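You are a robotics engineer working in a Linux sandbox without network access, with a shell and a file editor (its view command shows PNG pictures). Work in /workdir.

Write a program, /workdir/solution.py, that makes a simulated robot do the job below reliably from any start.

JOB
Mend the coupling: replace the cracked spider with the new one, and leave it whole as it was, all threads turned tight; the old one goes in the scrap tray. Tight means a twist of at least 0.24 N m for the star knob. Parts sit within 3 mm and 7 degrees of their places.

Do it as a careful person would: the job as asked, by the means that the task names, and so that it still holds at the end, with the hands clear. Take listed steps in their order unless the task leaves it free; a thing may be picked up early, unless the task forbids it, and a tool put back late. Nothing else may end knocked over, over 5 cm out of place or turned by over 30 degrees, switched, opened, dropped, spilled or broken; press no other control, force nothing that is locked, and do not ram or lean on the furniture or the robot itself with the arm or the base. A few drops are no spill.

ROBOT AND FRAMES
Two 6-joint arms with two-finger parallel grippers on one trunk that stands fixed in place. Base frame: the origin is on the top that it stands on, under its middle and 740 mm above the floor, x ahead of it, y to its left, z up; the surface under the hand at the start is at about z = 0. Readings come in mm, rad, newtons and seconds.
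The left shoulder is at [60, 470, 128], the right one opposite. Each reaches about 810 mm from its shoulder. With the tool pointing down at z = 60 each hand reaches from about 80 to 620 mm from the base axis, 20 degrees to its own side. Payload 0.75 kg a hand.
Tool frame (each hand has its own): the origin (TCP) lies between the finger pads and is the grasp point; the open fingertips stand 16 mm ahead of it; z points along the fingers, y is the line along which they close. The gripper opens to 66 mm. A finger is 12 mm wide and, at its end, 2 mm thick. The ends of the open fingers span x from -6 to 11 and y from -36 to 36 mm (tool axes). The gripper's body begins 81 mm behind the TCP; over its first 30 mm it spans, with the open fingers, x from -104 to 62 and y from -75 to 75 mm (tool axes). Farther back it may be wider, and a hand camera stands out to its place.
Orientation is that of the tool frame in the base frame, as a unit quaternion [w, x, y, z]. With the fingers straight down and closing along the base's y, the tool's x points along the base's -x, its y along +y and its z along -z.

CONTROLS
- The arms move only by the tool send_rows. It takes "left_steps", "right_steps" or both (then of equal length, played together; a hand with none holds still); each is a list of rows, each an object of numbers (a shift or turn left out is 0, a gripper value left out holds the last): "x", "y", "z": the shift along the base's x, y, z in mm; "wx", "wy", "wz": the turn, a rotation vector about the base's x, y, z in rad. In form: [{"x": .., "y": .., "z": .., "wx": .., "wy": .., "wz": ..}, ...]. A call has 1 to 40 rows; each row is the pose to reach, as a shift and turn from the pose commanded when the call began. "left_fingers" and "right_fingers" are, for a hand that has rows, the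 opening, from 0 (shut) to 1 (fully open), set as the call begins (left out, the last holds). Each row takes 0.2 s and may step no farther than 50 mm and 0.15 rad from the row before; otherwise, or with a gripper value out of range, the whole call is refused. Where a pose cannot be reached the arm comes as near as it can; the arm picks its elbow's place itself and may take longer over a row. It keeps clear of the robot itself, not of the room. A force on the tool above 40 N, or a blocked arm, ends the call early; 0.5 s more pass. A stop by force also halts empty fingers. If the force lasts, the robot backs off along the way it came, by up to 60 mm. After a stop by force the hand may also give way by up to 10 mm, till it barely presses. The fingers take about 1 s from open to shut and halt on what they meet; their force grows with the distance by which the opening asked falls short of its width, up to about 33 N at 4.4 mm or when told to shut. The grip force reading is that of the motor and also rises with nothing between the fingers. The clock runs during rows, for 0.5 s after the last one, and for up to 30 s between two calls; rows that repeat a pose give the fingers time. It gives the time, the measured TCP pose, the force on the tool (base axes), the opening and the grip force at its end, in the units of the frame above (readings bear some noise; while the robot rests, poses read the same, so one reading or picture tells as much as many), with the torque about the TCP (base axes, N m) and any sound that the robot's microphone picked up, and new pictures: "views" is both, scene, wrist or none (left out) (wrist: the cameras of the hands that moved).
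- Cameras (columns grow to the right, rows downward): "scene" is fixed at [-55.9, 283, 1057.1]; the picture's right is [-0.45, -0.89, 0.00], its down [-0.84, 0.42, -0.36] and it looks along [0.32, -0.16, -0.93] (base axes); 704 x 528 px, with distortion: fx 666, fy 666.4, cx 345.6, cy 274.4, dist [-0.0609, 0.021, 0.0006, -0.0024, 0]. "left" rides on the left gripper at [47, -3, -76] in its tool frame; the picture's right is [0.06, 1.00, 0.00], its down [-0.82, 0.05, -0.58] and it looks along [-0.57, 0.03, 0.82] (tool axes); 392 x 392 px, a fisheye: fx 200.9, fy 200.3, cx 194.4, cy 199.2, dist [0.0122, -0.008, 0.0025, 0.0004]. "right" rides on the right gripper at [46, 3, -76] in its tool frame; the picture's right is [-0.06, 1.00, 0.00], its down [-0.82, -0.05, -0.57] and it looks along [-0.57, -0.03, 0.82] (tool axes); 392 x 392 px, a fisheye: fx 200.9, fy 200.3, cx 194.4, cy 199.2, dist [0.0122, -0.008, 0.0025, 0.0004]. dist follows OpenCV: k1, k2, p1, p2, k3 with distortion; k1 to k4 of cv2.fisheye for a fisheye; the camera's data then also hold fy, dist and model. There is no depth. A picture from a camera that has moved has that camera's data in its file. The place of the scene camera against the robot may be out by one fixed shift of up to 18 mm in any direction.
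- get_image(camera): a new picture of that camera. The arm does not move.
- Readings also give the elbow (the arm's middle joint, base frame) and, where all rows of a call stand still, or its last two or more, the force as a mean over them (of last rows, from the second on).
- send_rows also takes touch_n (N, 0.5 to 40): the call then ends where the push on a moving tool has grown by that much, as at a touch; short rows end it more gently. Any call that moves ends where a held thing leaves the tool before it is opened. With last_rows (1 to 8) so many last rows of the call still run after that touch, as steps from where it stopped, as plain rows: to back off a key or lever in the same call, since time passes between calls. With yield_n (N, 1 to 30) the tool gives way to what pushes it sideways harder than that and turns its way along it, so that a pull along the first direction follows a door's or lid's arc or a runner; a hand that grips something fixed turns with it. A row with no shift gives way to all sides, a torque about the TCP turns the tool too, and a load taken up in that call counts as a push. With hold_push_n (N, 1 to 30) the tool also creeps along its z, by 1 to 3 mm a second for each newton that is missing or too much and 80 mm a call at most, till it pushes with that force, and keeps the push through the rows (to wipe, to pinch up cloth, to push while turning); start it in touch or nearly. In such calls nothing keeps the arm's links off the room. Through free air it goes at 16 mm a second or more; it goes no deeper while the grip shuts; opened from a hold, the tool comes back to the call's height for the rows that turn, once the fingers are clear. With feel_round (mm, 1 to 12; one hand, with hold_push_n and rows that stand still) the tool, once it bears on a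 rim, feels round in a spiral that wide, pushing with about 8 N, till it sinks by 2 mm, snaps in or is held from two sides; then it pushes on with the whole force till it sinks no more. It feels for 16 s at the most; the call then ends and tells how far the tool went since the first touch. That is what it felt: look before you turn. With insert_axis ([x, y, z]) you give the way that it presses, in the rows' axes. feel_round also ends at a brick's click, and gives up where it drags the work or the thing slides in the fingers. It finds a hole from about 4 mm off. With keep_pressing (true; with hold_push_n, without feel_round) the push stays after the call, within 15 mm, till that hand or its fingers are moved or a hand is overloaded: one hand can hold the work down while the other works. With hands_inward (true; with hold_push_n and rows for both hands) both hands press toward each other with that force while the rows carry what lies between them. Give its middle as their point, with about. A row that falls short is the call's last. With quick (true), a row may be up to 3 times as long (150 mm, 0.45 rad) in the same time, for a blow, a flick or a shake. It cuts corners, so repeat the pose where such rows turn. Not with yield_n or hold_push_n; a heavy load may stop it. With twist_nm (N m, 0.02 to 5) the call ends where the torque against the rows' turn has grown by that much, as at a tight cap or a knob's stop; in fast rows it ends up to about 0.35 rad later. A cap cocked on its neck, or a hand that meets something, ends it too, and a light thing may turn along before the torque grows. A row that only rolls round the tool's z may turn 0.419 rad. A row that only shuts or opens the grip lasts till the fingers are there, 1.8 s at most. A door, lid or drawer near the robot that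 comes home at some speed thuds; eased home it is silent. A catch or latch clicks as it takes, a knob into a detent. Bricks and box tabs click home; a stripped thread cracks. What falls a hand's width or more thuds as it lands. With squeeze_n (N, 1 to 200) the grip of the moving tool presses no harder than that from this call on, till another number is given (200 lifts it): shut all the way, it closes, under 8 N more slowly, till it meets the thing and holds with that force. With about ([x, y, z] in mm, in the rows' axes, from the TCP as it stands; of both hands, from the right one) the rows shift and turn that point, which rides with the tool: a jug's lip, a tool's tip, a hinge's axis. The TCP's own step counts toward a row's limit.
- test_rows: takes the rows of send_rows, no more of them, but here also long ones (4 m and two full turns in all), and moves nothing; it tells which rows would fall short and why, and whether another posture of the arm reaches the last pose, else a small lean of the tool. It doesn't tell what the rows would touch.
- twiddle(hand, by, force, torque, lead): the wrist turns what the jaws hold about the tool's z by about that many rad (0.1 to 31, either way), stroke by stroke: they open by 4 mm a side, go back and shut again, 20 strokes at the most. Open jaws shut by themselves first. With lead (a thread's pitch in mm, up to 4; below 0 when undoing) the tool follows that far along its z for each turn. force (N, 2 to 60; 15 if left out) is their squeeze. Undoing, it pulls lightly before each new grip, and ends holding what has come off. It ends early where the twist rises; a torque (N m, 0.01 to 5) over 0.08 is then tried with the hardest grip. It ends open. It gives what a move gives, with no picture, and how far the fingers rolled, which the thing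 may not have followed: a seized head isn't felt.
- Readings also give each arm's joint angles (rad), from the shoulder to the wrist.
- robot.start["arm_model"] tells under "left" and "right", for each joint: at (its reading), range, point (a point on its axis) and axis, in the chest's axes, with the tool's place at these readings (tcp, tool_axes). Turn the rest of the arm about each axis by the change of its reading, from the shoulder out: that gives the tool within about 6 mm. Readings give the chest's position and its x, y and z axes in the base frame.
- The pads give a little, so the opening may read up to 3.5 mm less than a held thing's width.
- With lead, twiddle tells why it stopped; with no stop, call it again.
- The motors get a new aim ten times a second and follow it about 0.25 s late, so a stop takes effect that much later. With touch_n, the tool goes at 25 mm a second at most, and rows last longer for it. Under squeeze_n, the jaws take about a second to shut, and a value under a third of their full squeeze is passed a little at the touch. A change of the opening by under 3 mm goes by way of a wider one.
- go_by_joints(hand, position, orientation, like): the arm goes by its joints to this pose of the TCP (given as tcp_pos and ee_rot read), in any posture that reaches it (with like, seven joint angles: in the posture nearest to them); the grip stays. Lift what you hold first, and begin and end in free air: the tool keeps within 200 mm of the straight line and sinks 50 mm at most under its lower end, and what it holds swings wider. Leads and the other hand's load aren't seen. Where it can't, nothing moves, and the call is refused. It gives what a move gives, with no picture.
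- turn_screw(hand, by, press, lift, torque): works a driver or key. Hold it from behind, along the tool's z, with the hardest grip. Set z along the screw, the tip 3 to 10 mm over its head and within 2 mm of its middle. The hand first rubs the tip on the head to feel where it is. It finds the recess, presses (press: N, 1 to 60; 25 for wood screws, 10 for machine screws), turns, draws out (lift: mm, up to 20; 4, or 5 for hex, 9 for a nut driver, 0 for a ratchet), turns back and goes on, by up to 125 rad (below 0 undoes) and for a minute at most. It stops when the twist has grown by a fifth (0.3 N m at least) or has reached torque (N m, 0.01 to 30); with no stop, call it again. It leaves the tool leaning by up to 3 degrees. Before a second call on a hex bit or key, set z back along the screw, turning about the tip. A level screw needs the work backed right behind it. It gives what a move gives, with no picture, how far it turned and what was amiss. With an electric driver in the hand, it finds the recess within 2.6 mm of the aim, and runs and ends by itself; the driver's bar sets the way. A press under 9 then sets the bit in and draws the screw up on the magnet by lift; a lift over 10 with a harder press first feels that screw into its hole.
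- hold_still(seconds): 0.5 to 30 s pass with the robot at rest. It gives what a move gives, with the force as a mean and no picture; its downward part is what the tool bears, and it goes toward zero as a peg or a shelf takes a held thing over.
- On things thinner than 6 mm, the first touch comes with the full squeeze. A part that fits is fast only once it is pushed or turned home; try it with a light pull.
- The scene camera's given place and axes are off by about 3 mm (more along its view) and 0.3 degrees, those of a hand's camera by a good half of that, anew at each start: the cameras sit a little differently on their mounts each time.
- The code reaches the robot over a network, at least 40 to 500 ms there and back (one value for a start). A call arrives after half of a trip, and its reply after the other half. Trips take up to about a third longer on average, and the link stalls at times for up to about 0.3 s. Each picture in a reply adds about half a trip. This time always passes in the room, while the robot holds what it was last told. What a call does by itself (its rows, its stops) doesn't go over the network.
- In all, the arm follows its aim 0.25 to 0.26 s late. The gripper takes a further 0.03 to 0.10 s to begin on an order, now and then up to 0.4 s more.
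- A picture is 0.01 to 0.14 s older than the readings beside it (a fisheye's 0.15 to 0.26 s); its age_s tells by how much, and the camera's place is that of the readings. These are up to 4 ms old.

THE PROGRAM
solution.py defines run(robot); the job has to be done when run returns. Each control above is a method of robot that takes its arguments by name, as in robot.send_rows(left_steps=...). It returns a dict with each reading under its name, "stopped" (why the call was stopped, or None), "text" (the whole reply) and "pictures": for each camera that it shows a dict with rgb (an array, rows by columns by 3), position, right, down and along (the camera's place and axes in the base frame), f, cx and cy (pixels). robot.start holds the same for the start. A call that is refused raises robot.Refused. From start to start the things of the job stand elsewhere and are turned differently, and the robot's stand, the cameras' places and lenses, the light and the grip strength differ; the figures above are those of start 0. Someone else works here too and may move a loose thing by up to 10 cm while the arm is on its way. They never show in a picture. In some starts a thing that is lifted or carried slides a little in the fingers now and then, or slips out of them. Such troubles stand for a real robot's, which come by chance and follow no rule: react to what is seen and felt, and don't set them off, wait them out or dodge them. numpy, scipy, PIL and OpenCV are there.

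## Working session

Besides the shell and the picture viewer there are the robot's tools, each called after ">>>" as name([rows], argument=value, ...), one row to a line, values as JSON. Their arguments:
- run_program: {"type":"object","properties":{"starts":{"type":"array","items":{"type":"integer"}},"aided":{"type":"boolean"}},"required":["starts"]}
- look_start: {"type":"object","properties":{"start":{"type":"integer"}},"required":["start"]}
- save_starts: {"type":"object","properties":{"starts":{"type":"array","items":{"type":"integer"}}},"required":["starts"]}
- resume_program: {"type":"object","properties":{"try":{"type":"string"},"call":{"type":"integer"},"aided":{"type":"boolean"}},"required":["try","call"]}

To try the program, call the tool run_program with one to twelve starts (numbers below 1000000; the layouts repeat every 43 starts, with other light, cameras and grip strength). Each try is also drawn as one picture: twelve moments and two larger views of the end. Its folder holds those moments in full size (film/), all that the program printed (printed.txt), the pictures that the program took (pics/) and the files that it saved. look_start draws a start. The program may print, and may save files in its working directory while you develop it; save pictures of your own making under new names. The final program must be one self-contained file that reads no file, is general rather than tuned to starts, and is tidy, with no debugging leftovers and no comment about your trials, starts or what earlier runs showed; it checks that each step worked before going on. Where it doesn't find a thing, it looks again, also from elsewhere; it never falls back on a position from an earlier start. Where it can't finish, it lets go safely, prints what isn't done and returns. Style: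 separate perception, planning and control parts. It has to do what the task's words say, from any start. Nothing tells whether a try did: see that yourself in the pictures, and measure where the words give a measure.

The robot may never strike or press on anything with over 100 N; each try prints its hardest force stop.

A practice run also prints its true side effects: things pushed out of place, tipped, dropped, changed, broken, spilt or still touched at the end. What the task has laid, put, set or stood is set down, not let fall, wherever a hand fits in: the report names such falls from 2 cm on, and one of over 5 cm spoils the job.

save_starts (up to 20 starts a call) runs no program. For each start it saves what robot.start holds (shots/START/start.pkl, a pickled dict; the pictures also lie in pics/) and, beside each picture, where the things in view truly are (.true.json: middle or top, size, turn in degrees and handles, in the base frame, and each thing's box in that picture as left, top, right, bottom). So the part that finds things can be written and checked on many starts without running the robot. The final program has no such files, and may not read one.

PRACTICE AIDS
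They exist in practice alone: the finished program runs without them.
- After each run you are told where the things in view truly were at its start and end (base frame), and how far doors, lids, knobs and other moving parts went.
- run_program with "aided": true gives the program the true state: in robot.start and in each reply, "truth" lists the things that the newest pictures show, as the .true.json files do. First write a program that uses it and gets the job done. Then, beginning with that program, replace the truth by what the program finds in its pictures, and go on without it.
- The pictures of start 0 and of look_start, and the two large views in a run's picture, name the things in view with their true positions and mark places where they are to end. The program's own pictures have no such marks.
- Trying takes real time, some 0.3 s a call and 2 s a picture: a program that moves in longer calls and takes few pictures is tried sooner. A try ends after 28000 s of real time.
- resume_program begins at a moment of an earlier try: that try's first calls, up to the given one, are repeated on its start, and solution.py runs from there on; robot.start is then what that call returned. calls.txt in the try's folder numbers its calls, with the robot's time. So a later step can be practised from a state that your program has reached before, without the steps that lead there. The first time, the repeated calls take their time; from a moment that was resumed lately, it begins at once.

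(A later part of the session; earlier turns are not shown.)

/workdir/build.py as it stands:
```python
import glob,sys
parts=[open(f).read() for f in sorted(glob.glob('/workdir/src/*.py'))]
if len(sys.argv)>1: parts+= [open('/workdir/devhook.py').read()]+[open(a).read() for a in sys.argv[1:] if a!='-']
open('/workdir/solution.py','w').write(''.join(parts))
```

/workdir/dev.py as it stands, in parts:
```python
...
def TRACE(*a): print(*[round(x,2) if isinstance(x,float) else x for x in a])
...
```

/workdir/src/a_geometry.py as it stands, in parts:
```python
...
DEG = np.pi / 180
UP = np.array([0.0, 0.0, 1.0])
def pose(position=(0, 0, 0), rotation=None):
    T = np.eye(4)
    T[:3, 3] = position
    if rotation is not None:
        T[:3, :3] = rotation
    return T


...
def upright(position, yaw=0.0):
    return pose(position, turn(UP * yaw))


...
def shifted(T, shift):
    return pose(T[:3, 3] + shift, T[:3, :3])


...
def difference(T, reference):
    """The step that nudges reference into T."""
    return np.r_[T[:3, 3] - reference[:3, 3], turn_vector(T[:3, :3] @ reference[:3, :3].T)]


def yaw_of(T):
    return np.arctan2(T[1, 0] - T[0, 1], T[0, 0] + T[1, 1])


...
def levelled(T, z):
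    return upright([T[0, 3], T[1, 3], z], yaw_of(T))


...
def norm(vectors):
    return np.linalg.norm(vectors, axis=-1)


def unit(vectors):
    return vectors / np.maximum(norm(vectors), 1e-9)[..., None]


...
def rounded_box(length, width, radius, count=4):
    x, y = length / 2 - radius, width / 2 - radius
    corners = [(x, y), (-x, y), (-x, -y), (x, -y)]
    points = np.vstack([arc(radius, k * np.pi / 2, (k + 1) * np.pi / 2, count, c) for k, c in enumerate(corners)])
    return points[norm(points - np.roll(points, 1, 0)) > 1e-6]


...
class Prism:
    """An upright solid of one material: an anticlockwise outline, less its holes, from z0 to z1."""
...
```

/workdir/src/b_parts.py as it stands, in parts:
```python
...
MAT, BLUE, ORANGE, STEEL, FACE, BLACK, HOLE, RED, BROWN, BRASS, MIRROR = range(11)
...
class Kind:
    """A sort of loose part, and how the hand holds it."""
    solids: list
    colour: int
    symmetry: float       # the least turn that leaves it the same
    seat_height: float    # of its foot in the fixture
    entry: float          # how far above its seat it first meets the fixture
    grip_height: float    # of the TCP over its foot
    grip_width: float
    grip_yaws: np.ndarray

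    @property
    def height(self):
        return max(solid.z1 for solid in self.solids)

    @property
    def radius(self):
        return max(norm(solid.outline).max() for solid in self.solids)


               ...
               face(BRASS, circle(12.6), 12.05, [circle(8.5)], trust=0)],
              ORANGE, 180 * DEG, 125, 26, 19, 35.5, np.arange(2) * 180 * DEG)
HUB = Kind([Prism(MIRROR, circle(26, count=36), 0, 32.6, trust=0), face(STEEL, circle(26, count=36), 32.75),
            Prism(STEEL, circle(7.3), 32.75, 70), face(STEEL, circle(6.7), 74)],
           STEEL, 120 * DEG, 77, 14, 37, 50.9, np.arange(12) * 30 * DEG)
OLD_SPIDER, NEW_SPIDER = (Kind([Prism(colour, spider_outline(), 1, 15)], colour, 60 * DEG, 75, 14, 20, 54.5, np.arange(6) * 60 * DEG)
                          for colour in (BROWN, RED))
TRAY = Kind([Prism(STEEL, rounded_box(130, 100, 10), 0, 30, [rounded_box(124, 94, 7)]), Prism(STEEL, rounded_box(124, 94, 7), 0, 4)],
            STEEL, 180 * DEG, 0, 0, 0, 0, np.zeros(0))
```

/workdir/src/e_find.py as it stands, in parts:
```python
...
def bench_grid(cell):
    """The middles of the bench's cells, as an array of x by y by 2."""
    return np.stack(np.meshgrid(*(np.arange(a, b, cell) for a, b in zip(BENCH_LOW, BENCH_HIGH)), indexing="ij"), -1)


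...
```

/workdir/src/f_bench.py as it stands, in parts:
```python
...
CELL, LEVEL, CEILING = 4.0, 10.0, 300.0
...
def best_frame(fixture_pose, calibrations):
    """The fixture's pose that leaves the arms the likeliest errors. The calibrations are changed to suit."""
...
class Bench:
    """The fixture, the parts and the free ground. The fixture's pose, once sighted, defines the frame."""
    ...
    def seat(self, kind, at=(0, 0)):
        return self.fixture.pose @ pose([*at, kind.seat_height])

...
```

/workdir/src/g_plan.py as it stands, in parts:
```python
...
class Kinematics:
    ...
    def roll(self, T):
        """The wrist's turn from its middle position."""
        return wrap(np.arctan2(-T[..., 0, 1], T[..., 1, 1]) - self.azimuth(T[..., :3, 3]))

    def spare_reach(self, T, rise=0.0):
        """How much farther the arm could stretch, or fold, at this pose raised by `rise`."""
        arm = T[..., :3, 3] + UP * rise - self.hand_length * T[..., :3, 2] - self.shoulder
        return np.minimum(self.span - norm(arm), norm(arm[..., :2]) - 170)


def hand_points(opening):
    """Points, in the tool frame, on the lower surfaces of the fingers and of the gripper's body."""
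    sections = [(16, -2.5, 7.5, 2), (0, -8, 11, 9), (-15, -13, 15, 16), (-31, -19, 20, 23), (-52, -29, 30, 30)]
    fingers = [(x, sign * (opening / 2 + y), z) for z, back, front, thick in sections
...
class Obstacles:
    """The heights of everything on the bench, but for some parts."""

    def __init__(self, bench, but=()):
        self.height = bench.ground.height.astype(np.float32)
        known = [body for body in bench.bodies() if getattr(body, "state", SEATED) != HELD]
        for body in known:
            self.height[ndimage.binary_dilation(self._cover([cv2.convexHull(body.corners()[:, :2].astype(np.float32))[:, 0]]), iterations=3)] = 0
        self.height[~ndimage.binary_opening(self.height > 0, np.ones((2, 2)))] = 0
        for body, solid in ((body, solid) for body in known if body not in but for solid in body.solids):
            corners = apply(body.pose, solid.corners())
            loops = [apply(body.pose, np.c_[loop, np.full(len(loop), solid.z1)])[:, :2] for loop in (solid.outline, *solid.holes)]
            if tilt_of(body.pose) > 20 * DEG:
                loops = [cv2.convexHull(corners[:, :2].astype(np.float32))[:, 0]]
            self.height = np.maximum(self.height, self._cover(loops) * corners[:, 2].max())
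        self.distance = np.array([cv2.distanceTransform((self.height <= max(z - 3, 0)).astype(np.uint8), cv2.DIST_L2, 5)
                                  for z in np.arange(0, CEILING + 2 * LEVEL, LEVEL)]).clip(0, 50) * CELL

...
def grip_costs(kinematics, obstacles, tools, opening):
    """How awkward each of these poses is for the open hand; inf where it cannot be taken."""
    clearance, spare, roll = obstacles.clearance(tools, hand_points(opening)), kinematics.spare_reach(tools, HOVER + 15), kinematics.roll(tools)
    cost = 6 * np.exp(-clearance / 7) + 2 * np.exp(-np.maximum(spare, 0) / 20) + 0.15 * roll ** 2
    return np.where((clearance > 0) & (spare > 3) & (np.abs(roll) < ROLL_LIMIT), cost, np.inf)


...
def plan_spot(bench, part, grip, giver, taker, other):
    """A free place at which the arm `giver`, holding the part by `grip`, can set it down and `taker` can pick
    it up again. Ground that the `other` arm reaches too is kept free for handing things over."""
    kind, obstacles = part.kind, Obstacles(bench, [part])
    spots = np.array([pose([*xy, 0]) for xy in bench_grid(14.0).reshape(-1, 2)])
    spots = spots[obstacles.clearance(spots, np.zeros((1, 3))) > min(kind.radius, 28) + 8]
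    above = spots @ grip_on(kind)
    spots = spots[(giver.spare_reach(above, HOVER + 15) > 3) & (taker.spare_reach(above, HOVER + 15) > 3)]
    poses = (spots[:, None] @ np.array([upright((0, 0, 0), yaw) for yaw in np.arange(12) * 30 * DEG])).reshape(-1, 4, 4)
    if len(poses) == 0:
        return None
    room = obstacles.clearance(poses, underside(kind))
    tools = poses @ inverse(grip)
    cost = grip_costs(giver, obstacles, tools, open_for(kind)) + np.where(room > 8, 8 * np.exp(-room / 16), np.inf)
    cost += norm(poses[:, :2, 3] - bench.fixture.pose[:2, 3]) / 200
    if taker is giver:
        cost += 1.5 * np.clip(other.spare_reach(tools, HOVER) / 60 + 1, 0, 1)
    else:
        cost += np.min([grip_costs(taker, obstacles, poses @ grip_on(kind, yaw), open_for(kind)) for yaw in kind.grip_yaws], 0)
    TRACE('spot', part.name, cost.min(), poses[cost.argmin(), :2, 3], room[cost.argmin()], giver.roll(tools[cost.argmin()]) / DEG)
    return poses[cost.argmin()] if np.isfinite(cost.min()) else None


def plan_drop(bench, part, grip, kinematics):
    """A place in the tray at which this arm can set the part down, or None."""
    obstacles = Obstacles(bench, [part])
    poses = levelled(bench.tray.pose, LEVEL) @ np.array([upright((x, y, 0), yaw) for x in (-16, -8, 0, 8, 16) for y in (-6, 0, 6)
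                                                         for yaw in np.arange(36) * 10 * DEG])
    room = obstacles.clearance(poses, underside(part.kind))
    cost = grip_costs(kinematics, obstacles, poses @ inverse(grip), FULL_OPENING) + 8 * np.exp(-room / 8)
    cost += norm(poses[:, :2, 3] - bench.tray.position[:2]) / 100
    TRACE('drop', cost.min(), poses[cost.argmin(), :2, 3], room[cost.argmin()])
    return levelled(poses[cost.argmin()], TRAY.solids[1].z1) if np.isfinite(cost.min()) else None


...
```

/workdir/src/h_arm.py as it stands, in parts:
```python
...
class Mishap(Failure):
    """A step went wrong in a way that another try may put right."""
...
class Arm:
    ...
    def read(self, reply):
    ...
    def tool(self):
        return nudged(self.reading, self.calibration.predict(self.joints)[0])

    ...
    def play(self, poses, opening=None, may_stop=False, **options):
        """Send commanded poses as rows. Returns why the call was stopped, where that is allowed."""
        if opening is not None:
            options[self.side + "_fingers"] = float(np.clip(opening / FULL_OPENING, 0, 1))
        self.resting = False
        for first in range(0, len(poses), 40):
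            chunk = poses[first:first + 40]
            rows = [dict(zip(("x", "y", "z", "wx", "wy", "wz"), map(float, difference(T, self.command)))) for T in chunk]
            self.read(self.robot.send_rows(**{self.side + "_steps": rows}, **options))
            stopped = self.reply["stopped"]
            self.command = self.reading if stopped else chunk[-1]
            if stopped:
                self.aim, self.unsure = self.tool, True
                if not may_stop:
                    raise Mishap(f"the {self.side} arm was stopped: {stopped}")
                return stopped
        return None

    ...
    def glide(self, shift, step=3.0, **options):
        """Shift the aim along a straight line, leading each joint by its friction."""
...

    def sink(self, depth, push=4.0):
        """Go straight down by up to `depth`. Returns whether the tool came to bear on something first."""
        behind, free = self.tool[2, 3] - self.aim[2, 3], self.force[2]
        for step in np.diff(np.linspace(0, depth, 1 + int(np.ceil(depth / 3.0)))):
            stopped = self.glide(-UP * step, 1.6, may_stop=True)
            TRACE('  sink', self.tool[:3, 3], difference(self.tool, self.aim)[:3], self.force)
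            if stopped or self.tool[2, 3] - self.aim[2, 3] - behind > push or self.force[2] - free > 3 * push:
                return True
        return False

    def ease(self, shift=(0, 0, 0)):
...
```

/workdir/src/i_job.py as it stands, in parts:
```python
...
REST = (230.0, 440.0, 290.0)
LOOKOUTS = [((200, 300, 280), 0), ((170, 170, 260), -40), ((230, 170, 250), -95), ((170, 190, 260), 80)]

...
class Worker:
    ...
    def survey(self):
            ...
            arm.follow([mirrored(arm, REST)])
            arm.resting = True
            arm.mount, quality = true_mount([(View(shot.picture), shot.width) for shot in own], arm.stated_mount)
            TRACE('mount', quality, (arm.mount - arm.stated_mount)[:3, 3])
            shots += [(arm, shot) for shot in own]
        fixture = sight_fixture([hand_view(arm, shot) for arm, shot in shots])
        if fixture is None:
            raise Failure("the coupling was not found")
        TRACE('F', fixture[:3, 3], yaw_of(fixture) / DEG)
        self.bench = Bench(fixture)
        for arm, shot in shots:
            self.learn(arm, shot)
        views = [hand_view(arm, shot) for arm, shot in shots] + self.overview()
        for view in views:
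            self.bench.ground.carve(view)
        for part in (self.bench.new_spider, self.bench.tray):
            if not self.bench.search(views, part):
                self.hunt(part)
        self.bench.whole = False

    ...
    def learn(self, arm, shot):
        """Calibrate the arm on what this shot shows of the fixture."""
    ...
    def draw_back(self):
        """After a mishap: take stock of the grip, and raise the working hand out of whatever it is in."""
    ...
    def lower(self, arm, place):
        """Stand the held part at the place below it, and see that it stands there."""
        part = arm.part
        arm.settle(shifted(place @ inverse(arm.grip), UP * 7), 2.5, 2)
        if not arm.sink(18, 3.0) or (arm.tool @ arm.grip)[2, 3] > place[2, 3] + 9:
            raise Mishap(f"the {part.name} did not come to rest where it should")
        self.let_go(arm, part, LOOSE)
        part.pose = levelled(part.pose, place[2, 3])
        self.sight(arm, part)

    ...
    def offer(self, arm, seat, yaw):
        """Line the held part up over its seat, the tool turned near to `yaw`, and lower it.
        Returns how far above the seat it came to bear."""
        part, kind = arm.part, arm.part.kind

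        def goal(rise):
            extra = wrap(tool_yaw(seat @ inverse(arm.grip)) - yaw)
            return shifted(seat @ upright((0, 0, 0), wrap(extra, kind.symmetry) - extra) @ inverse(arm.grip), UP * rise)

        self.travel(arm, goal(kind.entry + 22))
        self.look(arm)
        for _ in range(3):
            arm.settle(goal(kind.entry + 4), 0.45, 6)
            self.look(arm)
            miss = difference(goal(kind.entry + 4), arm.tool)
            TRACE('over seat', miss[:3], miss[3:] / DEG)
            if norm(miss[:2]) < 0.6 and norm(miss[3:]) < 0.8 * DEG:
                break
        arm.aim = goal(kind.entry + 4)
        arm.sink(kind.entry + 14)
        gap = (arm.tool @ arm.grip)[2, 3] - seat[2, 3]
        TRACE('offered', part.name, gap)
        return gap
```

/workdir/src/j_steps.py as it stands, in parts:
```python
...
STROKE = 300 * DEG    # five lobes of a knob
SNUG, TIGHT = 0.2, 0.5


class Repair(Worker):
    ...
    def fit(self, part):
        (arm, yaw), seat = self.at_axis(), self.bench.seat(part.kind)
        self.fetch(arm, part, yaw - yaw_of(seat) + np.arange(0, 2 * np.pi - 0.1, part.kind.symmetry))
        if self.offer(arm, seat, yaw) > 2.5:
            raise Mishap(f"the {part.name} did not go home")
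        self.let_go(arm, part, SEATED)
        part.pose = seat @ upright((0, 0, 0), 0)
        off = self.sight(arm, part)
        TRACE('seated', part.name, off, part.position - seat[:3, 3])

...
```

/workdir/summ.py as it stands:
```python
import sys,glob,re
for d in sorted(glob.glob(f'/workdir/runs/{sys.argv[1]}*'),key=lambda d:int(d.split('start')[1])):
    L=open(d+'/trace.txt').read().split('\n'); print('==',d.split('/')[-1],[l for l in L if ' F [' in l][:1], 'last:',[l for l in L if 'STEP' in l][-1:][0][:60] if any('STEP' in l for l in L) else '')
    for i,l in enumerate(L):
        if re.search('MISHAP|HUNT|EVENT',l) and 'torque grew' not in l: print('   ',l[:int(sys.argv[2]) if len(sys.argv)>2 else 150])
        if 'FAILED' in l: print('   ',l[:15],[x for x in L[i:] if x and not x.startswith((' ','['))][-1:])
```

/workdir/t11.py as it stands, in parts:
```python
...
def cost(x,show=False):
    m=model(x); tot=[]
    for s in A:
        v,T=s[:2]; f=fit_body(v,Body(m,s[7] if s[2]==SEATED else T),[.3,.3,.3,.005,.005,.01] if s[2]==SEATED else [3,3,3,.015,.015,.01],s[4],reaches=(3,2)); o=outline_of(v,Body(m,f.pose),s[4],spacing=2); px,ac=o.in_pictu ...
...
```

```bash
cd /workdir && cat > ed.py <<'EOF'
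import re
def sub(f,a,b,n=1):
    p='/workdir/src/'+f; s=open(p).read()
    assert s.count(a)>=1,(f,a)
    assert n==0 or s.count(a)==n,(f,a,s.count(a))
    open(p,'w').write(s.replace(a,b))
EOF
python3 - <<'EOF'
from ed import sub
sub('i_job.py','''        TRACE('F', fixture[:3, 3], yaw_of(fixture) / DEG)
        self.bench = Bench(fixture)
        for arm, shot in shots:
            self.learn(arm, shot)
''','''        self.bench = Bench(fixture)
        for arm, shot in shots:
            self.learn(arm, shot)
        self.bench = Bench(best_frame(fixture, [arm.calibration for arm in self.arms]))
        TRACE('F', self.bench.fixture.pose[:3, 3], yaw_of(self.bench.fixture.pose) / DEG)
''')
sub('g_plan.py','''        return np.minimum(self.span - norm(arm), norm(arm[..., :2]) - 170)
''','''        return np.minimum(self.span - norm(arm), norm(arm[..., :2]) - 170)

    def within_reach(self, T):
        arm = T[:3, 3] - self.hand_length * T[:3, 2] - self.shoulder
        return shifted(T, -unit(arm) * max(norm(arm) - self.span + 1.5, 0))
''')
sub('g_plan.py','''"""The heights of everything on the bench, but for some parts."""''','''"""The heights of everything on the bench, but for some parts or solids."""''')
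sub('g_plan.py','''for body in known if body not in but for solid in body.solids):''','''for body in known if body not in but for solid in body.solids if solid not in but):''')
sub('g_plan.py','''    obstacles = Obstacles(bench, [part])
    poses = levelled(bench.tray.pose, LEVEL) @''','''    obstacles = Obstacles(bench, [part, TRAY_FLOOR])
    poses = levelled(bench.tray.pose, TRAY_FLOOR.z1) @''')
sub('g_plan.py','''    return levelled(poses[cost.argmin()], TRAY.solids[1].z1) if''','''    return poses[cost.argmin()] if''')
sub('g_plan.py','''+ 2 * np.exp(-np.maximum(spare, 0) / 20) + 0.15 * roll ** 2
    return np.where((clearance > 0) & (spare > 3) &''','''+ 4 * np.exp(-spare / 15) + 0.15 * roll ** 2
    return np.where((clearance > 0) & (spare > -6) &''')
sub('g_plan.py','''for xy in bench_grid(14.0).reshape(-1, 2)])''','''for xy in bench_grid(14.0).reshape(-1, 2) if xy[0] > 20])''')
sub('b_parts.py','''TRAY = Kind([Prism(STEEL, rounded_box(130, 100, 10), 0, 30, [rounded_box(124, 94, 7)]), Prism(STEEL, rounded_box(124, 94, 7), 0, 4)],''','''TRAY_FLOOR = Prism(STEEL, rounded_box(124, 94, 7), 0, 4)
TRAY = Kind([Prism(STEEL, rounded_box(130, 100, 10), 0, 30, [TRAY_FLOOR.outline]), TRAY_FLOOR],''')
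# arm
sub('h_arm.py','''            chunk = poses[first:first + 40]
''','''            chunk = [self.kinematics.within_reach(T) for T in poses[first:first + 40]]
''')
sub('h_arm.py','''            stopped = self.reply["stopped"]
''','''            stopped = self.reply["stopped"] or next((key for key in self.reply if "out of reach" in key), None)
''')
sub('h_arm.py','''    def sink(self, depth, push=4.0):
        """Go straight down by up to `depth`. Returns whether the tool came to bear on something first."""
        behind, free = self.tool[2, 3] - self.aim[2, 3], self.force[2]
        for step in np.diff(np.linspace(0, depth, 1 + int(np.ceil(depth / 3.0)))):
            stopped = self.glide(-UP * step, 1.6, may_stop=True)
            TRACE('  sink', self.tool[:3, 3], difference(self.tool, self.aim)[:3], self.force)
            if stopped or self.tool[2, 3] - self.aim[2, 3] - behind > push or self.force[2] - free > 3 * push:
                return True
        return False
''','''    def burden(self):
        """How hard the tool bears on something below it: the mm by which it is held back, or a like share of the force."""
        return np.array([self.tool[2, 3] - self.aim[2, 3], self.force[2] / 3])

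    def sink(self, lowest, free, push=4.0):
        """Go straight down, at most till the aim is at `lowest`. Returns whether the burden grew by `push` over `free`."""
        while np.max(self.burden() - free) < push:
            if self.aim[2, 3] <= lowest:
                return False
            self.glide(-UP * 3.0, 1.6)
            TRACE('  sink', self.tool[:3, 3], difference(self.tool, self.aim)[:3], self.force)
        return True
''')
sub('i_job.py','''        if not arm.sink(18, 3.0) or''','''        if not arm.sink(arm.aim[2, 3] - 18, arm.burden(), 3.0) or''')
sub('i_job.py','''        arm.sink(kind.entry + 14)
        gap = (arm.tool @ arm.grip)[2, 3] - seat[2, 3]
        TRACE('offered', part.name, gap)
        return gap''','''        free, twist, rocked = arm.burden(), arm.twist, 0.0
        for angle in np.multiply(ROCKING, kind.play):
            if angle != rocked and (abs(angle) < abs(rocked) or angle * rocked < 0 or abs(arm.twist - twist) < 0.4):
                arm.roll(angle - rocked, 0.03)
                rocked = angle
            arm.sink(goal(-10)[2, 3], free)
            gap = (arm.tool @ arm.grip)[2, 3] - seat[2, 3]
            TRACE('offered', part.name, gap, rocked / DEG, arm.twist - twist)
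            if gap < SEATED_WITHIN:
                break
        return gap''')
sub('i_job.py','''LOOKOUTS = [''','''ROCKING = (0, 1, 2, -1, -2, -3, -4, 3, 4, 0)   # turns, in units of a part's play, with which it is coaxed in where it catches
SEATED_WITHIN = 2.5
LOOKOUTS = [''')
sub('b_parts.py','''    grip_yaws: np.ndarray
''','''    grip_yaws: np.ndarray
    play: float = 0.0     # the turn that its seat leaves it
''')
sub('b_parts.py','np.arange(2) * 180 * DEG)','np.arange(2) * 180 * DEG, 0.6 * DEG)')
sub('b_parts.py','np.arange(12) * 30 * DEG)','np.arange(12) * 30 * DEG, 2 * DEG)')
sub('b_parts.py','''20, 54.5, np.arange(6) * 60 * DEG)''','''20, 54.5, np.arange(6) * 60 * DEG, 2 * DEG)''')
sub('j_steps.py','''        if self.offer(arm, seat, yaw) > 2.5:
            raise Mishap(f"the {part.name} did not go home")
''','''        for extra in HUB_SEARCH if part.kind is HUB else (0,):
            if self.offer(arm, seat @ upright((0, 0, 0), extra * DEG), yaw + extra * DEG) < SEATED_WITHIN:
                break
            self.draw_back()
        else:
            raise Mishap(f"the {part.name} did not go home")
''')
sub('j_steps.py','''SNUG, TIGHT = 0.2, 0.5
''','''SNUG, TIGHT = 0.2, 0.5
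HUB_SEARCH = (0, 0, 15, -15, 30, -30, 45, -45, 60)   # its jaws do not show, so they are felt for if it has been turned
''')
EOF
grep -n "whole" src/*.py; grep -n "draw_back" src/*.py
```

```text
src/c_edges.py:159:    """The shift of the whole outline in the picture, up to `reach` pixels, that meets most of its edges."""
src/f_bench.py:103:    """The solids of the whole coupling as it stands mended."""
src/f_bench.py:129:        self.landmark, self.whole = Body(assembly(), fixture_pose), True
src/f_bench.py:146:        solids = self.landmark.solids if self.whole else FIXTURE
src/f_bench.py:147:        others = [part for part in self.parts if part.state != LOST and not (self.whole and part.state == SEATED)]
src/i_job.py:70:        self.bench.whole = False
src/i_job.py:158:    def draw_back(self):
src/j_steps.py:124:            self.draw_back()
src/j_steps.py:182:                repair.draw_back()
```

```bash
cd /workdir && python3 build.py - && python3 -c "
import ast;ast.parse(open('solution.py').read())" && python3 -m pyflakes solution.py 2>/dev/null | head; cp solution.py bak/sol014.py
```

```text
(no output)
```

>>> run_program(starts=[1,3,11,12,13,14,15,16,17,18,19,20], aided=true)

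```text
start 1: the program ran to its end; ended at 1048 s after 475 calls; force stops 0; side effects: none; picture: runs/014_start1/film.png
truly, at the start (base frame, mm): new spider middle [288.0, 248.0, 8.0], turned -93.0 degrees; upper hub middle [245.0, 50.0, 114.0], turned -90.0 degrees; bearing bridge middle [245.0, 50.0, 131.0], turned -90.0 degrees; star knob middle [245.0, 125.0, 148.0], turned -90.0 degrees; star knob middle [245.0, -25.0, 148.0], turned -90.0 degrees; cracked spider middle [245.0, 50.0, 83.0], turned -90.0 degrees; scrap tray top [345.0, -200.0, 4.0], turned -94.0 degrees; leaflet middle [500.0, 187.0, 133.0], turned -97.0 degrees; inner plate middle [305.0, -400.0, 16.0], turned -89.0 degrees; inner plate middle [365.0, -400.0, 16.0], turned -92.0 degrees; pin link middle [210.0, -505.0, 23.0], turned -93.0 degrees; plate rest middle [365.0, -400.0, 7.0], turned -90.0 degrees; inner plate middle [425.0, -400.0, 16.0], turned -89.0 degrees; bush link middle [415.0, -520.0, 14.0], turned -88.0 degrees; pin link middle [210.0, -635.0, 23.0], turned -86.0 degrees; bush link middle [419.0, -650.0, 14.0], turned -94.0 degrees
truly, at the end (base frame, mm): new spider middle [245.0, 50.0, 83.0], turned -90.0 degrees; upper hub middle [244.0, 49.0, 114.0], turned -90.0 degrees; bearing bridge middle [244.0, 50.0, 131.0], turned -90.0 degrees; star knob middle [245.0, 125.0, 147.0], turned 118.0 degrees; star knob middle [245.0, -25.0, 147.0], turned -65.0 degrees; cracked spider middle [345.0, -200.0, 12.0], turned -125.0 degrees; scrap tray top [345.0, -200.0, 4.0], turned -94.0 degrees; inner plate middle [305.0, -400.0, 16.0], turned -89.0 degrees; pin link middle [210.0, -505.0, 23.0], turned -93.0 degrees; inner plate middle [365.0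, -400.0, 16.0], turned -92.0 degrees; plate rest middle [365.0, -400.0, 7.0], turned -90.0 degrees; inner plate middle [425.0, -400.0, 16.0], turned -89.0 degrees; bush link middle [415.0, -520.0, 14.0], turned -88.0 degrees; pin link middle [210.0, -635.0, 23.0], turned -86.0 degrees; scrap tray middle [345.0, -200.0, 15.0], turned -94.0 degrees; bush link middle [419.0, -650.0, 14.0], turned -94.0 degrees
The coupling is mended.

start 3: the program ran to its end; ended at 1171 s after 476 calls; force stops 0; side effects: none; picture: runs/014_start3/film.png
truly, at the start (base frame, mm): new spider middle [359.0, 31.0, 8.0], turned 112.0 degrees; upper hub middle [245.0, -50.0, 114.0], turned -90.0 degrees; bearing bridge middle [245.0, -50.0, 131.0], turned -90.0 degrees; star knob middle [245.0, 25.0, 148.0], turned -90.0 degrees; star knob middle [245.0, -125.0, 148.0], turned -90.0 degrees; cracked spider middle [245.0, -50.0, 83.0], turned -90.0 degrees; scrap tray top [345.0, -300.0, 4.0], turned -94.0 degrees; scrap tray middle [345.0, -300.0, 15.0], turned -94.0 degrees; leaflet middle [554.0, 199.0, 133.0], turned -88.0 degrees; inner plate middle [305.0, -500.0, 16.0], turned -89.0 degrees; inner plate middle [365.0, -500.0, 16.0], turned -92.0 degrees; plate rest middle [365.0, -500.0, 7.0], turned -90.0 degrees; inner plate middle [425.0, -500.0, 16.0], turned -89.0 degrees
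truly, at the end (base frame, mm): new spider middle [245.0, -50.0, 83.0], turned -150.0 degrees; upper hub middle [244.0, -50.0, 114.0], turned -91.0 degrees; bearing bridge middle [245.0, -50.0, 131.0], turned -90.0 degrees; star knob middle [245.0, 25.0, 147.0], turned 160.0 degrees; star knob middle [245.0, -125.0, 147.0], turned 119.0 degrees; cracked spider middle [344.0, -301.0, 12.0], turned 167.0 degrees; scrap tray top [345.0, -300.0, 4.0], turned -94.0 degrees; inner plate middle [305.0, -500.0, 16.0], turned -89.0 degrees; inner plate middle [365.0, -500.0, 16.0], turned -92.0 degrees; plate rest middle [365.0, -500.0, 7.0], turned -90.0 degrees; pin link middle [210.0, -605.0, 23.0], turned -93.0 degrees; scrap tray middle [345.0, -300.0, 15.0], turned -94.0 degrees; inner plate middle [425.0, -500.0, 16.0], turned -89.0 degrees; bush link middle [415.0, -620.0, 14.0], turned -88.0 degrees; pin link middle [210.0, -735.0, 23.0], turned -86.0 degrees; leaflet middle [554.0, 199.0, 133.0], turned -88.0 degrees
The coupling is mended.

start 11: the program ran to its end; ended at 1232 s after 530 calls; force stops 0; side effects: none; picture: runs/014_start11/film.png
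truly, at the start (base frame, mm): new spider middle [199.0, 165.0, 8.0], turned 145.0 degrees; upper hub middle [195.0, -50.0, 114.0], turned -90.0 degrees; bearing bridge middle [195.0, -50.0, 131.0], turned -90.0 degrees; star knob middle [195.0, 25.0, 148.0], turned -90.0 degrees; star knob middle [195.0, -125.0, 148.0], turned -90.0 degrees; cracked spider middle [195.0, -50.0, 83.0], turned -90.0 degrees; scrap tray top [295.0, -300.0, 4.0], turned -94.0 degrees; scrap tray middle [295.0, -300.0, 15.0], turned -94.0 degrees; inner plate middle [255.0, -500.0, 16.0], turned -89.0 degrees; inner plate middle [315.0, -500.0, 16.0], turned -92.0 degrees; plate rest middle [315.0, -500.0, 7.0], turned -90.0 degrees; inner plate middle [375.0, -500.0, 16.0], turned -89.0 degrees; leaflet middle [508.0, 97.0, 133.0], turned -88.0 degrees
truly, at the end (base frame, mm): new spider middle [195.0, -50.0, 83.0], turned 90.0 degrees; upper hub middle [195.0, -49.0, 114.0], turned -90.0 degrees; bearing bridge middle [195.0, -49.0, 131.0], turned -90.0 degrees; star knob middle [195.0, 25.0, 147.0], turned 97.0 degrees; star knob middle [195.0, -125.0, 147.0], turned -122.0 degrees; cracked spider middle [295.0, -300.0, 12.0], turned 176.0 degrees; scrap tray top [295.0, -300.0, 4.0], turned -94.0 degrees; inner plate middle [255.0, -500.0, 16.0], turned -89.0 degrees; inner plate middle [315.0, -500.0, 16.0], turned -92.0 degrees; plate rest middle [315.0, -500.0, 7.0], turned -90.0 degrees; inner plate middle [375.0, -500.0, 16.0], turned -89.0 degrees; scrap tray middle [295.0, -300.0, 15.0], turned -94.0 degrees; pin link middle [160.0, -605.0, 23.0], turned -93.0 degrees; pin link middle [160.0, -735.0, 23.0], turned -86.0 degrees; bush link middle [369.0, -750.0, 14.0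], turned -94.0 degrees
The coupling is mended.

start 12: the program ran to its end; ended at 957 s after 479 calls; force stops 0; side effects: none; picture: runs/014_start12/film.png
truly, at the start (base frame, mm): new spider middle [275.0, 291.0, 8.0], turned 40.0 degrees; upper hub middle [245.0, 50.0, 114.0], turned -90.0 degrees; bearing bridge middle [245.0, 50.0, 131.0], turned -90.0 degrees; star knob middle [245.0, 125.0, 148.0], turned -90.0 degrees; star knob middle [245.0, -25.0, 148.0], turned -90.0 degrees; cracked spider middle [245.0, 50.0, 83.0], turned -90.0 degrees; scrap tray top [345.0, -200.0, 4.0], turned -94.0 degrees; leaflet middle [515.0, 260.0, 133.0], turned -88.0 degrees; scrap tray middle [345.0, -200.0, 15.0], turned -94.0 degrees; inner plate middle [305.0, -400.0, 16.0], turned -89.0 degrees
truly, at the end (base frame, mm): new spider middle [245.0, 50.0, 83.0], turned 30.0 degrees; upper hub middle [245.0, 49.0, 114.0], turned -90.0 degrees; bearing bridge middle [245.0, 49.0, 131.0], turned -90.0 degrees; star knob middle [245.0, 125.0, 147.0], turned 0.0 degrees; star knob middle [245.0, -25.0, 147.0], turned 113.0 degrees; cracked spider middle [345.0, -201.0, 12.0], turned 16.0 degrees; scrap tray top [345.0, -200.0, 4.0], turned -94.0 degrees; inner plate middle [305.0, -400.0, 16.0], turned -89.0 degrees; pin link middle [210.0, -505.0, 23.0], turned -93.0 degrees; inner plate middle [365.0, -400.0, 16.0], turned -92.0 degrees; plate rest middle [365.0, -400.0, 7.0], turned -90.0 degrees; inner plate middle [425.0, -400.0, 16.0], turned -89.0 degrees; pin link middle [210.0, -635.0, 23.0], turned -86.0 degrees; bush link middle [415.0, -520.0, 14.0], turned -88.0 degrees; scrap tray middle [345.0, -200.0, 15.0], turned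 -94.0 degrees; leaflet middle [515.0, 260.0, 133.0], turned -88.0 degrees
The coupling is mended.

start 13: the program ran to its end; ended at 1040 s after 488 calls; force stops 0; side effects: none; picture: runs/014_start13/film.png
truly, at the start (base frame, mm): new spider middle [126.0, 105.0, 8.0], turned -94.0 degrees; upper hub middle [245.0, 50.0, 114.0], turned -90.0 degrees; bearing bridge middle [245.0, 50.0, 131.0], turned -90.0 degrees; star knob middle [245.0, 125.0, 148.0], turned -90.0 degrees; star knob middle [245.0, -25.0, 148.0], turned -90.0 degrees; cracked spider middle [245.0, 50.0, 83.0], turned -90.0 degrees; scrap tray top [291.0, -109.0, 4.0], turned -175.0 degrees; scrap tray middle [291.0, -109.0, 15.0], turned -175.0 degrees; leaflet middle [543.0, 239.0, 133.0], turned -90.0 degrees; inner plate middle [305.0, -400.0, 16.0], turned -89.0 degrees
truly, at the end (base frame, mm): new spider middle [245.0, 50.0, 83.0], turned 31.0 degrees; upper hub middle [245.0, 50.0, 114.0], turned -89.0 degrees; bearing bridge middle [245.0, 50.0, 131.0], turned -90.0 degrees; star knob middle [245.0, 125.0, 147.0], turned 105.0 degrees; star knob middle [245.0, -25.0, 147.0], turned 129.0 degrees; cracked spider middle [289.0, -109.0, 12.0], turned -85.0 degrees; scrap tray top [291.0, -109.0, 4.0], turned -175.0 degrees; inner plate middle [305.0, -400.0, 16.0], turned -89.0 degrees; pin link middle [210.0, -505.0, 23.0], turned -93.0 degrees; inner plate middle [365.0, -400.0, 16.0], turned -92.0 degrees; plate rest middle [365.0, -400.0, 7.0], turned -90.0 degrees; inner plate middle [425.0, -400.0, 16.0], turned -89.0 degrees; pin link middle [210.0, -635.0, 23.0], turned -86.0 degrees; bush link middle [415.0, -520.0, 14.0], turned -88.0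 degrees; bush link middle [419.0, -650.0, 14.0], turned -94.0 degrees; leaflet middle [543.0, 239.0, 133.0], turned -90.0 degrees
The coupling is mended.

start 14: the program ran to its end; ended at 1135 s after 585 calls; force stops 0; side effects: none; picture: runs/014_start14/film.png
truly, at the start (base frame, mm): new spider middle [264.0, 176.0, 8.0], turned -114.0 degrees; upper hub middle [295.0, -50.0, 114.0], turned -90.0 degrees; bearing bridge middle [295.0, -50.0, 131.0], turned -90.0 degrees; star knob middle [295.0, 25.0, 148.0], turned -90.0 degrees; star knob middle [295.0, -125.0, 148.0], turned -90.0 degrees; cracked spider middle [295.0, -50.0, 83.0], turned -90.0 degrees; scrap tray top [395.0, -300.0, 4.0], turned -94.0 degrees; scrap tray middle [395.0, -300.0, 15.0], turned -94.0 degrees; inner plate middle [355.0, -500.0, 16.0], turned -89.0 degrees; inner plate middle [415.0, -500.0, 16.0], turned -92.0 degrees; plate rest middle [415.0, -500.0, 7.0], turned -90.0 degrees
truly, at the end (base frame, mm): new spider middle [295.0, -50.0, 83.0], turned -150.0 degrees; upper hub middle [295.0, -50.0, 114.0], turned -90.0 degrees; bearing bridge middle [295.0, -50.0, 131.0], turned -90.0 degrees; star knob middle [295.0, 25.0, 147.0], turned 58.0 degrees; star knob middle [295.0, -125.0, 147.0], turned 57.0 degrees; cracked spider middle [393.0, -300.0, 12.0], turned 176.0 degrees; scrap tray top [395.0, -300.0, 4.0], turned -94.0 degrees; inner plate middle [355.0, -500.0, 16.0], turned -89.0 degrees; pin link middle [260.0, -605.0, 23.0], turned -93.0 degrees; inner plate middle [415.0, -500.0, 16.0], turned -92.0 degrees; plate rest middle [415.0, -500.0, 7.0], turned -90.0 degrees; scrap tray middle [395.0, -300.0, 15.0], turned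 -94.0 degrees; inner plate middle [475.0, -500.0, 16.0], turned -89.0 degrees; pin link middle [260.0, -735.0, 23.0], turned -86.0 degrees; bush link middle [465.0, -620.0, 14.0], turned -88.0 degrees
The coupling is mended.

start 15: the program ran to its end; ended at 498 s after 232 calls; force stops 0; side effects: none; picture: runs/014_start15/film.png
truly, at the start (base frame, mm): new spider middle [378.0, 249.0, 8.0], turned -169.0 degrees; upper hub middle [295.0, 50.0, 114.0], turned -90.0 degrees; bearing bridge middle [295.0, 50.0, 131.0], turned -90.0 degrees; star knob middle [295.0, 125.0, 148.0], turned -90.0 degrees; star knob middle [295.0, -25.0, 148.0], turned -90.0 degrees; cracked spider middle [295.0, 50.0, 83.0], turned -90.0 degrees; scrap tray top [395.0, -200.0, 4.0], turned -94.0 degrees; scrap tray middle [395.0, -200.0, 15.0], turned -94.0 degrees; leaflet middle [559.0, 253.0, 133.0], turned -100.0 degrees; inner plate middle [355.0, -400.0, 16.0], turned -89.0 degrees
truly, at the end (base frame, mm): new spider middle [378.0, 249.0, 8.0], turned -169.0 degrees; upper hub middle [295.0, 350.0, 37.0], turned -29.0 degrees; bearing bridge middle [201.0, 268.0, 6.0], turned -28.0 degrees; star knob middle [144.0, 188.0, 11.0], turned -28.0 degrees; star knob middle [223.0, -165.0, 11.0], turned 1.0 degrees; cracked spider middle [396.0, -198.0, 12.0], turned -3.0 degrees; scrap tray top [395.0, -199.0, 4.0], turned -94.0 degrees; scrap tray middle [395.0, -199.0, 15.0], turned -94.0 degrees; inner plate middle [415.0, -400.0, 16.0], turned -92.0 degrees; inner plate middle [355.0, -400.0, 16.0], turned -89.0 degrees; plate rest middle [415.0, -400.0, 7.0], turned -90.0 degrees; inner plate middle [475.0, -400.0, 16.0], turned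 -89.0 degrees; bush link middle [465.0, -520.0, 14.0], turned -88.0 degrees; pin link middle [260.0, -505.0, 23.0], turned -93.0 degrees; leaflet middle [559.0, 253.0, 133.0], turned -100.0 degrees
ion.py", line 1435, in fetch
    raise Failure(f"neither hand can get at the {part.name}")
<run_path>.Failure: neither hand can get at the new spider

start 16: the program ran to its end; ended at 1030 s after 476 calls; force stops 0; side effects: none; picture: runs/014_start16/film.png
truly, at the start (base frame, mm): new spider middle [250.0, 261.0, 8.0], turned 180.0 degrees; upper hub middle [245.0, 50.0, 114.0], turned -90.0 degrees; bearing bridge middle [245.0, 50.0, 131.0], turned -90.0 degrees; star knob middle [245.0, 125.0, 148.0], turned -90.0 degrees; star knob middle [245.0, -25.0, 148.0], turned -90.0 degrees; cracked spider middle [245.0, 50.0, 83.0], turned -90.0 degrees; scrap tray top [345.0, -200.0, 4.0], turned -94.0 degrees; leaflet middle [499.0, 282.0, 133.0], turned -69.0 degrees; scrap tray middle [345.0, -200.0, 15.0], turned -94.0 degrees; inner plate middle [305.0, -400.0, 16.0], turned -89.0 degrees
truly, at the end (base frame, mm): new spider middle [245.0, 50.0, 83.0], turned 90.0 degrees; upper hub middle [245.0, 50.0, 114.0], turned -90.0 degrees; bearing bridge middle [245.0, 49.0, 131.0], turned -90.0 degrees; star knob middle [245.0, 125.0, 147.0], turned 57.0 degrees; star knob middle [245.0, -25.0, 147.0], turned 6.0 degrees; cracked spider middle [345.0, -201.0, 12.0], turned -4.0 degrees; scrap tray top [346.0, -199.0, 4.0], turned -94.0 degrees; inner plate middle [305.0, -400.0, 16.0], turned -89.0 degrees; pin link middle [210.0, -505.0, 23.0], turned -93.0 degrees; inner plate middle [365.0, -400.0, 16.0], turned -92.0 degrees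; plate rest middle [365.0, -400.0, 7.0], turned -90.0 degrees; inner plate middle [425.0, -400.0, 16.0], turned -89.0 degrees; pin link middle [210.0, -635.0, 23.0], turned -86.0 degrees; bush link middle [415.0, -520.0, 14.0], turned -88.0 degrees; leaflet middle [499.0, 282.0, 133.0], turned -69.0 degrees; scrap tray middle [346.0, -199.0, 15.0], turned -94.0 degrees
The coupling is mended.

start 17: the program ran to its end; ended at 983 s after 470 calls; force stops 0; side effects: none; picture: runs/014_start17/film.png
truly, at the start (base frame, mm): new spider middle [356.0, 325.0, 8.0], turned 28.0 degrees; upper hub middle [295.0, 50.0, 114.0], turned -90.0 degrees; bearing bridge middle [295.0, 50.0, 131.0], turned -90.0 degrees; star knob middle [295.0, 125.0, 148.0], turned -90.0 degrees; star knob middle [295.0, -25.0, 148.0], turned -90.0 degrees; cracked spider middle [295.0, 50.0, 83.0], turned -90.0 degrees; scrap tray top [283.0, -123.0, 4.0], turned -4.0 degrees; pin link middle [260.0, -505.0, 23.0], turned -93.0 degrees; inner plate middle [355.0, -400.0, 16.0], turned -89.0 degrees; inner plate middle [415.0, -400.0, 16.0], turned -92.0 degrees; plate rest middle [415.0, -400.0, 7.0], turned -90.0 degrees; pin link middle [260.0, -635.0, 23.0], turned -86.0 degrees; bush link middle [465.0, -520.0, 14.0], turned -88.0 degrees; inner plate middle [475.0, -400.0, 16.0], turned -89.0 degrees; bush link middle [469.0, -650.0, 14.0], turned -94.0 degrees; leaflet middle [602.0, 244.0, 133.0], turned -85.0 degrees
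truly, at the end (base frame, mm): new spider middle [295.0, 50.0, 83.0], turned 30.0 degrees; upper hub middle [295.0, 50.0, 114.0], turned -90.0 degrees; bearing bridge middle [295.0, 49.0, 131.0], turned -90.0 degrees; star knob middle [295.0, 125.0, 147.0], turned 125.0 degrees; star knob middle [295.0, -25.0, 147.0], turned 51.0 degrees; cracked spider middle [282.0, -124.0, 12.0], turned 87.0 degrees; scrap tray top [283.0, -123.0, 4.0], turned -4.0 degrees; pin link middle [260.0, -505.0, 23.0], turned -93.0 degrees; inner plate middle [355.0, -400.0, 16.0], turned -89.0 degrees; inner plate middle [415.0, -400.0, 16.0], turned -92.0 degrees; plate rest middle [415.0, -400.0, 7.0], turned -90.0 degrees; pin link middle [260.0, -635.0, 23.0], turned -86.0 degrees; inner plate middle [475.0, -400.0, 16.0], turned -89.0 degrees; bush link middle [465.0, -520.0, 14.0], turned -88.0 degrees; scrap tray middle [283.0, -123.0, 15.0], turned -4.0 degrees; pin cap middle [260.0, -755.0, 8.0], turned 90.0 degrees
The coupling is mended.

start 18: the program ran to its end; ended at 969 s after 486 calls; force stops 1, the hardest at 47 N; side effects: none; picture: runs/014_start18/film.png
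truly, at the start (base frame, mm): new spider middle [314.0, 206.0, 8.0], turned 38.0 degrees; upper hub middle [245.0, -50.0, 114.0], turned -90.0 degrees; bearing bridge middle [245.0, -50.0, 131.0], turned -90.0 degrees; star knob middle [245.0, 25.0, 148.0], turned -90.0 degrees; star knob middle [245.0, -125.0, 148.0], turned -90.0 degrees; cracked spider middle [245.0, -50.0, 83.0], turned -90.0 degrees; scrap tray top [345.0, -300.0, 4.0], turned -94.0 degrees; scrap tray middle [345.0, -300.0, 15.0], turned -94.0 degrees; inner plate middle [305.0, -500.0, 16.0], turned -89.0 degrees; leaflet middle [508.0, 116.0, 133.0], turned -98.0 degrees; inner plate middle [365.0, -500.0, 16.0], turned -92.0 degrees; plate rest middle [365.0, -500.0, 7.0], turned -90.0 degrees; inner plate middle [425.0, -500.0, 16.0], turned -89.0 degrees
truly, at the end (base frame, mm): new spider middle [245.0, -50.0, 83.0], turned -90.0 degrees; upper hub middle [245.0, -50.0, 114.0], turned -89.0 degrees; bearing bridge middle [245.0, -50.0, 131.0], turned -90.0 degrees; star knob middle [245.0, 25.0, 147.0], turned 145.0 degrees; star knob middle [245.0, -125.0, 147.0], turned 122.0 degrees; cracked spider middle [345.0, -300.0, 12.0], turned -164.0 degrees; scrap tray top [345.0, -300.0, 4.0], turned -94.0 degrees; inner plate middle [305.0, -500.0, 16.0], turned -89.0 degrees; inner plate middle [365.0, -500.0, 16.0], turned -92.0 degrees; plate rest middle [365.0, -500.0, 7.0], turned -90.0 degrees; pin link middle [210.0, -605.0, 23.0], turned -93.0 degrees; scrap tray middle [345.0, -300.0, 15.0], turned -94.0 degrees; inner plate middle [425.0, -500.0, 16.0], turned -89.0 degrees; bush link middle [415.0, -620.0, 14.0], turned -88.0 degrees; pin link middle [210.0, -735.0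, 23.0], turned -86.0 degrees
The coupling is mended.

start 19: the program ran to its end; ended at 878 s after 435 calls; force stops 0; side effects: none; picture: runs/014_start19/film.png
truly, at the start (base frame, mm): new spider middle [141.0, -18.0, 8.0], turned -177.0 degrees; upper hub middle [295.0, 0.0, 114.0], turned -90.0 degrees; bearing bridge middle [295.0, 0.0, 131.0], turned -90.0 degrees; star knob middle [295.0, 75.0, 148.0], turned -90.0 degrees; star knob middle [295.0, -75.0, 148.0], turned -90.0 degrees; cracked spider middle [295.0, 0.0, 83.0], turned -90.0 degrees; scrap tray top [395.0, -250.0, 4.0], turned -94.0 degrees; scrap tray middle [395.0, -250.0, 15.0], turned -94.0 degrees; leaflet middle [532.0, 262.0, 133.0], turned -83.0 degrees; inner plate middle [355.0, -450.0, 16.0], turned -89.0 degrees; inner plate middle [415.0, -450.0, 16.0], turned -92.0 degrees; plate rest middle [415.0, -450.0, 7.0], turned -90.0 degrees; inner plate middle [475.0, -450.0, 16.0], turned -89.0 degrees
truly, at the end (base frame, mm): new spider middle [295.0, 0.0, 83.0], turned -90.0 degrees; upper hub middle [294.0, 0.0, 114.0], turned -90.0 degrees; bearing bridge middle [295.0, 1.0, 131.0], turned -90.0 degrees; star knob middle [295.0, 75.0, 147.0], turned 122.0 degrees; star knob middle [295.0, -75.0, 147.0], turned 105.0 degrees; cracked spider middle [394.0, -249.0, 12.0], turned 176.0 degrees; scrap tray top [395.0, -250.0, 4.0], turned -94.0 degrees; inner plate middle [355.0, -450.0, 16.0], turned -89.0 degrees; pin link middle [260.0, -555.0, 23.0], turned -93.0 degrees; inner plate middle [415.0, -450.0, 16.0], turned -92.0 degrees; plate rest middle [415.0, -450.0, 7.0], turned -90.0 degrees; inner plate middle [475.0, -450.0, 16.0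], turned -89.0 degrees; scrap tray middle [395.0, -250.0, 15.0], turned -94.0 degrees; pin link middle [260.0, -685.0, 23.0], turned -86.0 degrees; bush link middle [465.0, -570.0, 14.0], turned -88.0 degrees; leaflet middle [532.0, 262.0, 133.0], turned -83.0 degrees
The coupling is mended.

start 20: the program ran to its end; ended at 1181 s after 533 calls; force stops 0; side effects: none; picture: runs/014_start20/film.png
truly, at the start (base frame, mm): new spider middle [187.0, 162.0, 8.0], turned 87.0 degrees; upper hub middle [295.0, 100.0, 114.0], turned -90.0 degrees; bearing bridge middle [295.0, 100.0, 131.0], turned -90.0 degrees; star knob middle [295.0, 175.0, 148.0], turned -90.0 degrees; star knob middle [295.0, 25.0, 148.0], turned -90.0 degrees; cracked spider middle [295.0, 100.0, 83.0], turned -90.0 degrees; scrap tray top [395.0, -150.0, 4.0], turned -94.0 degrees; pin link middle [260.0, -455.0, 23.0], turned -93.0 degrees; inner plate middle [355.0, -350.0, 16.0], turned -89.0 degrees; pin link middle [260.0, -585.0, 23.0], turned -86.0 degrees; inner plate middle [415.0, -350.0, 16.0], turned -92.0 degrees; bush link middle [465.0, -470.0, 14.0], turned -88.0 degrees; plate rest middle [415.0, -350.0, 7.0], turned -90.0 degrees; inner plate middle [475.0, -350.0, 16.0], turned -89.0 degrees; bush link middle [469.0, -600.0, 14.0], turned -94.0 degrees; leaflet middle [583.0, 329.0, 133.0], turned -86.0 degrees
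truly, at the end (base frame, mm): new spider middle [295.0, 100.0, 83.0], turned 151.0 degrees; upper hub middle [295.0, 100.0, 114.0], turned -89.0 degrees; bearing bridge middle [294.0, 100.0, 131.0], turned -90.0 degrees; star knob middle [295.0, 175.0, 147.0], turned -65.0 degrees; star knob middle [295.0, 25.0, 147.0], turned 4.0 degrees; cracked spider middle [395.0, -151.0, 12.0], turned 176.0 degrees; scrap tray top [395.0, -150.0, 4.0], turned -94.0 degrees; pin link middle [260.0, -455.0, 23.0], turned -93.0 degrees; inner plate middle [355.0, -350.0, 16.0], turned -89.0 degrees; pin link middle [260.0, -585.0, 23.0], turned -86.0 degrees; inner plate middle [415.0, -350.0, 16.0], turned -92.0 degrees; plate rest middle [415.0, -350.0, 7.0], turned -90.0 degrees; bush link middle [465.0, -470.0, 14.0], turned -88.0 degrees; inner plate middle [475.0, -350.0, 16.0], turned -89.0 degrees; pin cap middle [260.0, -705.0, 8.0], turned 90.0 degrees; bush link middle [469.0, -600.0, 14.0], turned -94.0 degrees
The coupling is mended.
```

```bash
cd /workdir && python3 summ.py 014 170
```

```text
== 014_start1 ['[22] F [239.54  48.18   0.  ] -90.31'] last: [473] STEP move the hands clear 898.8 1040.8
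== 014_start3 ['[22] F [249.29 -48.18   0.  ] -89.05'] last: [474] STEP move the hands clear 1012.0 1163.6
== 014_start11 ['[22] F [201.13 -43.22   0.  ] -89.79'] last: [528] STEP move the hands clear 1030.0 1225.0
== 014_start12 ['[22] F [250.25  50.39   0.  ] -89.87'] last: [477] STEP move the hands clear 772.1 950.1
    [413] MISHAP the right star knob did not go onto its stud
== 014_start13 ['[22] F [246.99  49.52   0.  ] -90.18'] last: [486] STEP move the hands clear 880.0 1032.2
== 014_start14 ['[22] F [297.5  -45.02   0.  ] -89.66'] last: [583] STEP move the hands clear 1006.4 1128.3
    [398] MISHAP the left star knob did not go onto its stud
    [407] MISHAP the left star knob did not go onto its stud
    [416] MISHAP the left star knob did not go onto its stud
    [426] MISHAP the left star knob did not go onto its stud
    [438] MISHAP the left star knob did not go onto its stud
    [451] MISHAP the left star knob did not go onto its stud
    [462] MISHAP the left star knob did not go onto its stud
== 014_start15 ['[22] F [293.19  46.01   0.  ] -91.33'] last: [232] STEP fit the new spider 445.8 497.6
    [232] FAILED Tr ['<run_path>.Failure: neither hand can get at the new spider']
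== 014_start16 ['[22] F [247.62  48.82   0.  ] -89.85'] last: [474] STEP move the hands clear 876.5 1022.1
== 014_start17 ['[22] F [293.7   44.93   0.  ] -90.84'] last: [468] STEP move the hands clear 825.9 976.1
== 014_start18 ['[22] F [247.44 -49.55   0.  ] -90.0'] last: [484] STEP move the hands clear 831.9 962.9
    [213] EVENT send_rows 438.5 stopped in row 8 (left hand): the force on the tool passed its limit at 47 N (the readings are from after the stop); the commanded pose is now
    [213] MISHAP the left arm was stopped: stopped in row 8 (left hand): the force on the tool passed its limit at 47 N (the readings are from after the stop); the commanded 
== 014_start19 ['[22] F [298.87  -5.81   0.  ] -90.41'] last: [433] STEP move the hands clear 746.2 871.6
== 014_start20 ['[22] F [301.22  94.47   0.  ] -91.74'] last: [531] STEP move the hands clear 1173.4 574.1
    [309] EVENT send_rows 714.5 stopped in row 10 (left hand): the held thing left the tool; the commanded pose is now the measured one
    [309] MISHAP the left arm was stopped: stopped in row 10 (left hand): the held thing left the tool; the commanded pose is now the measured one
    [311] HUNT bridge
    [434] MISHAP the right star knob did not go onto its stud
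    [444] MISHAP the right star knob did not go onto its stud
    [456] MISHAP the right star knob did not go onto its stud
    [468] MISHAP the right star knob did not go onto its stud
    [477] MISHAP the right star knob did not go onto its stud
```

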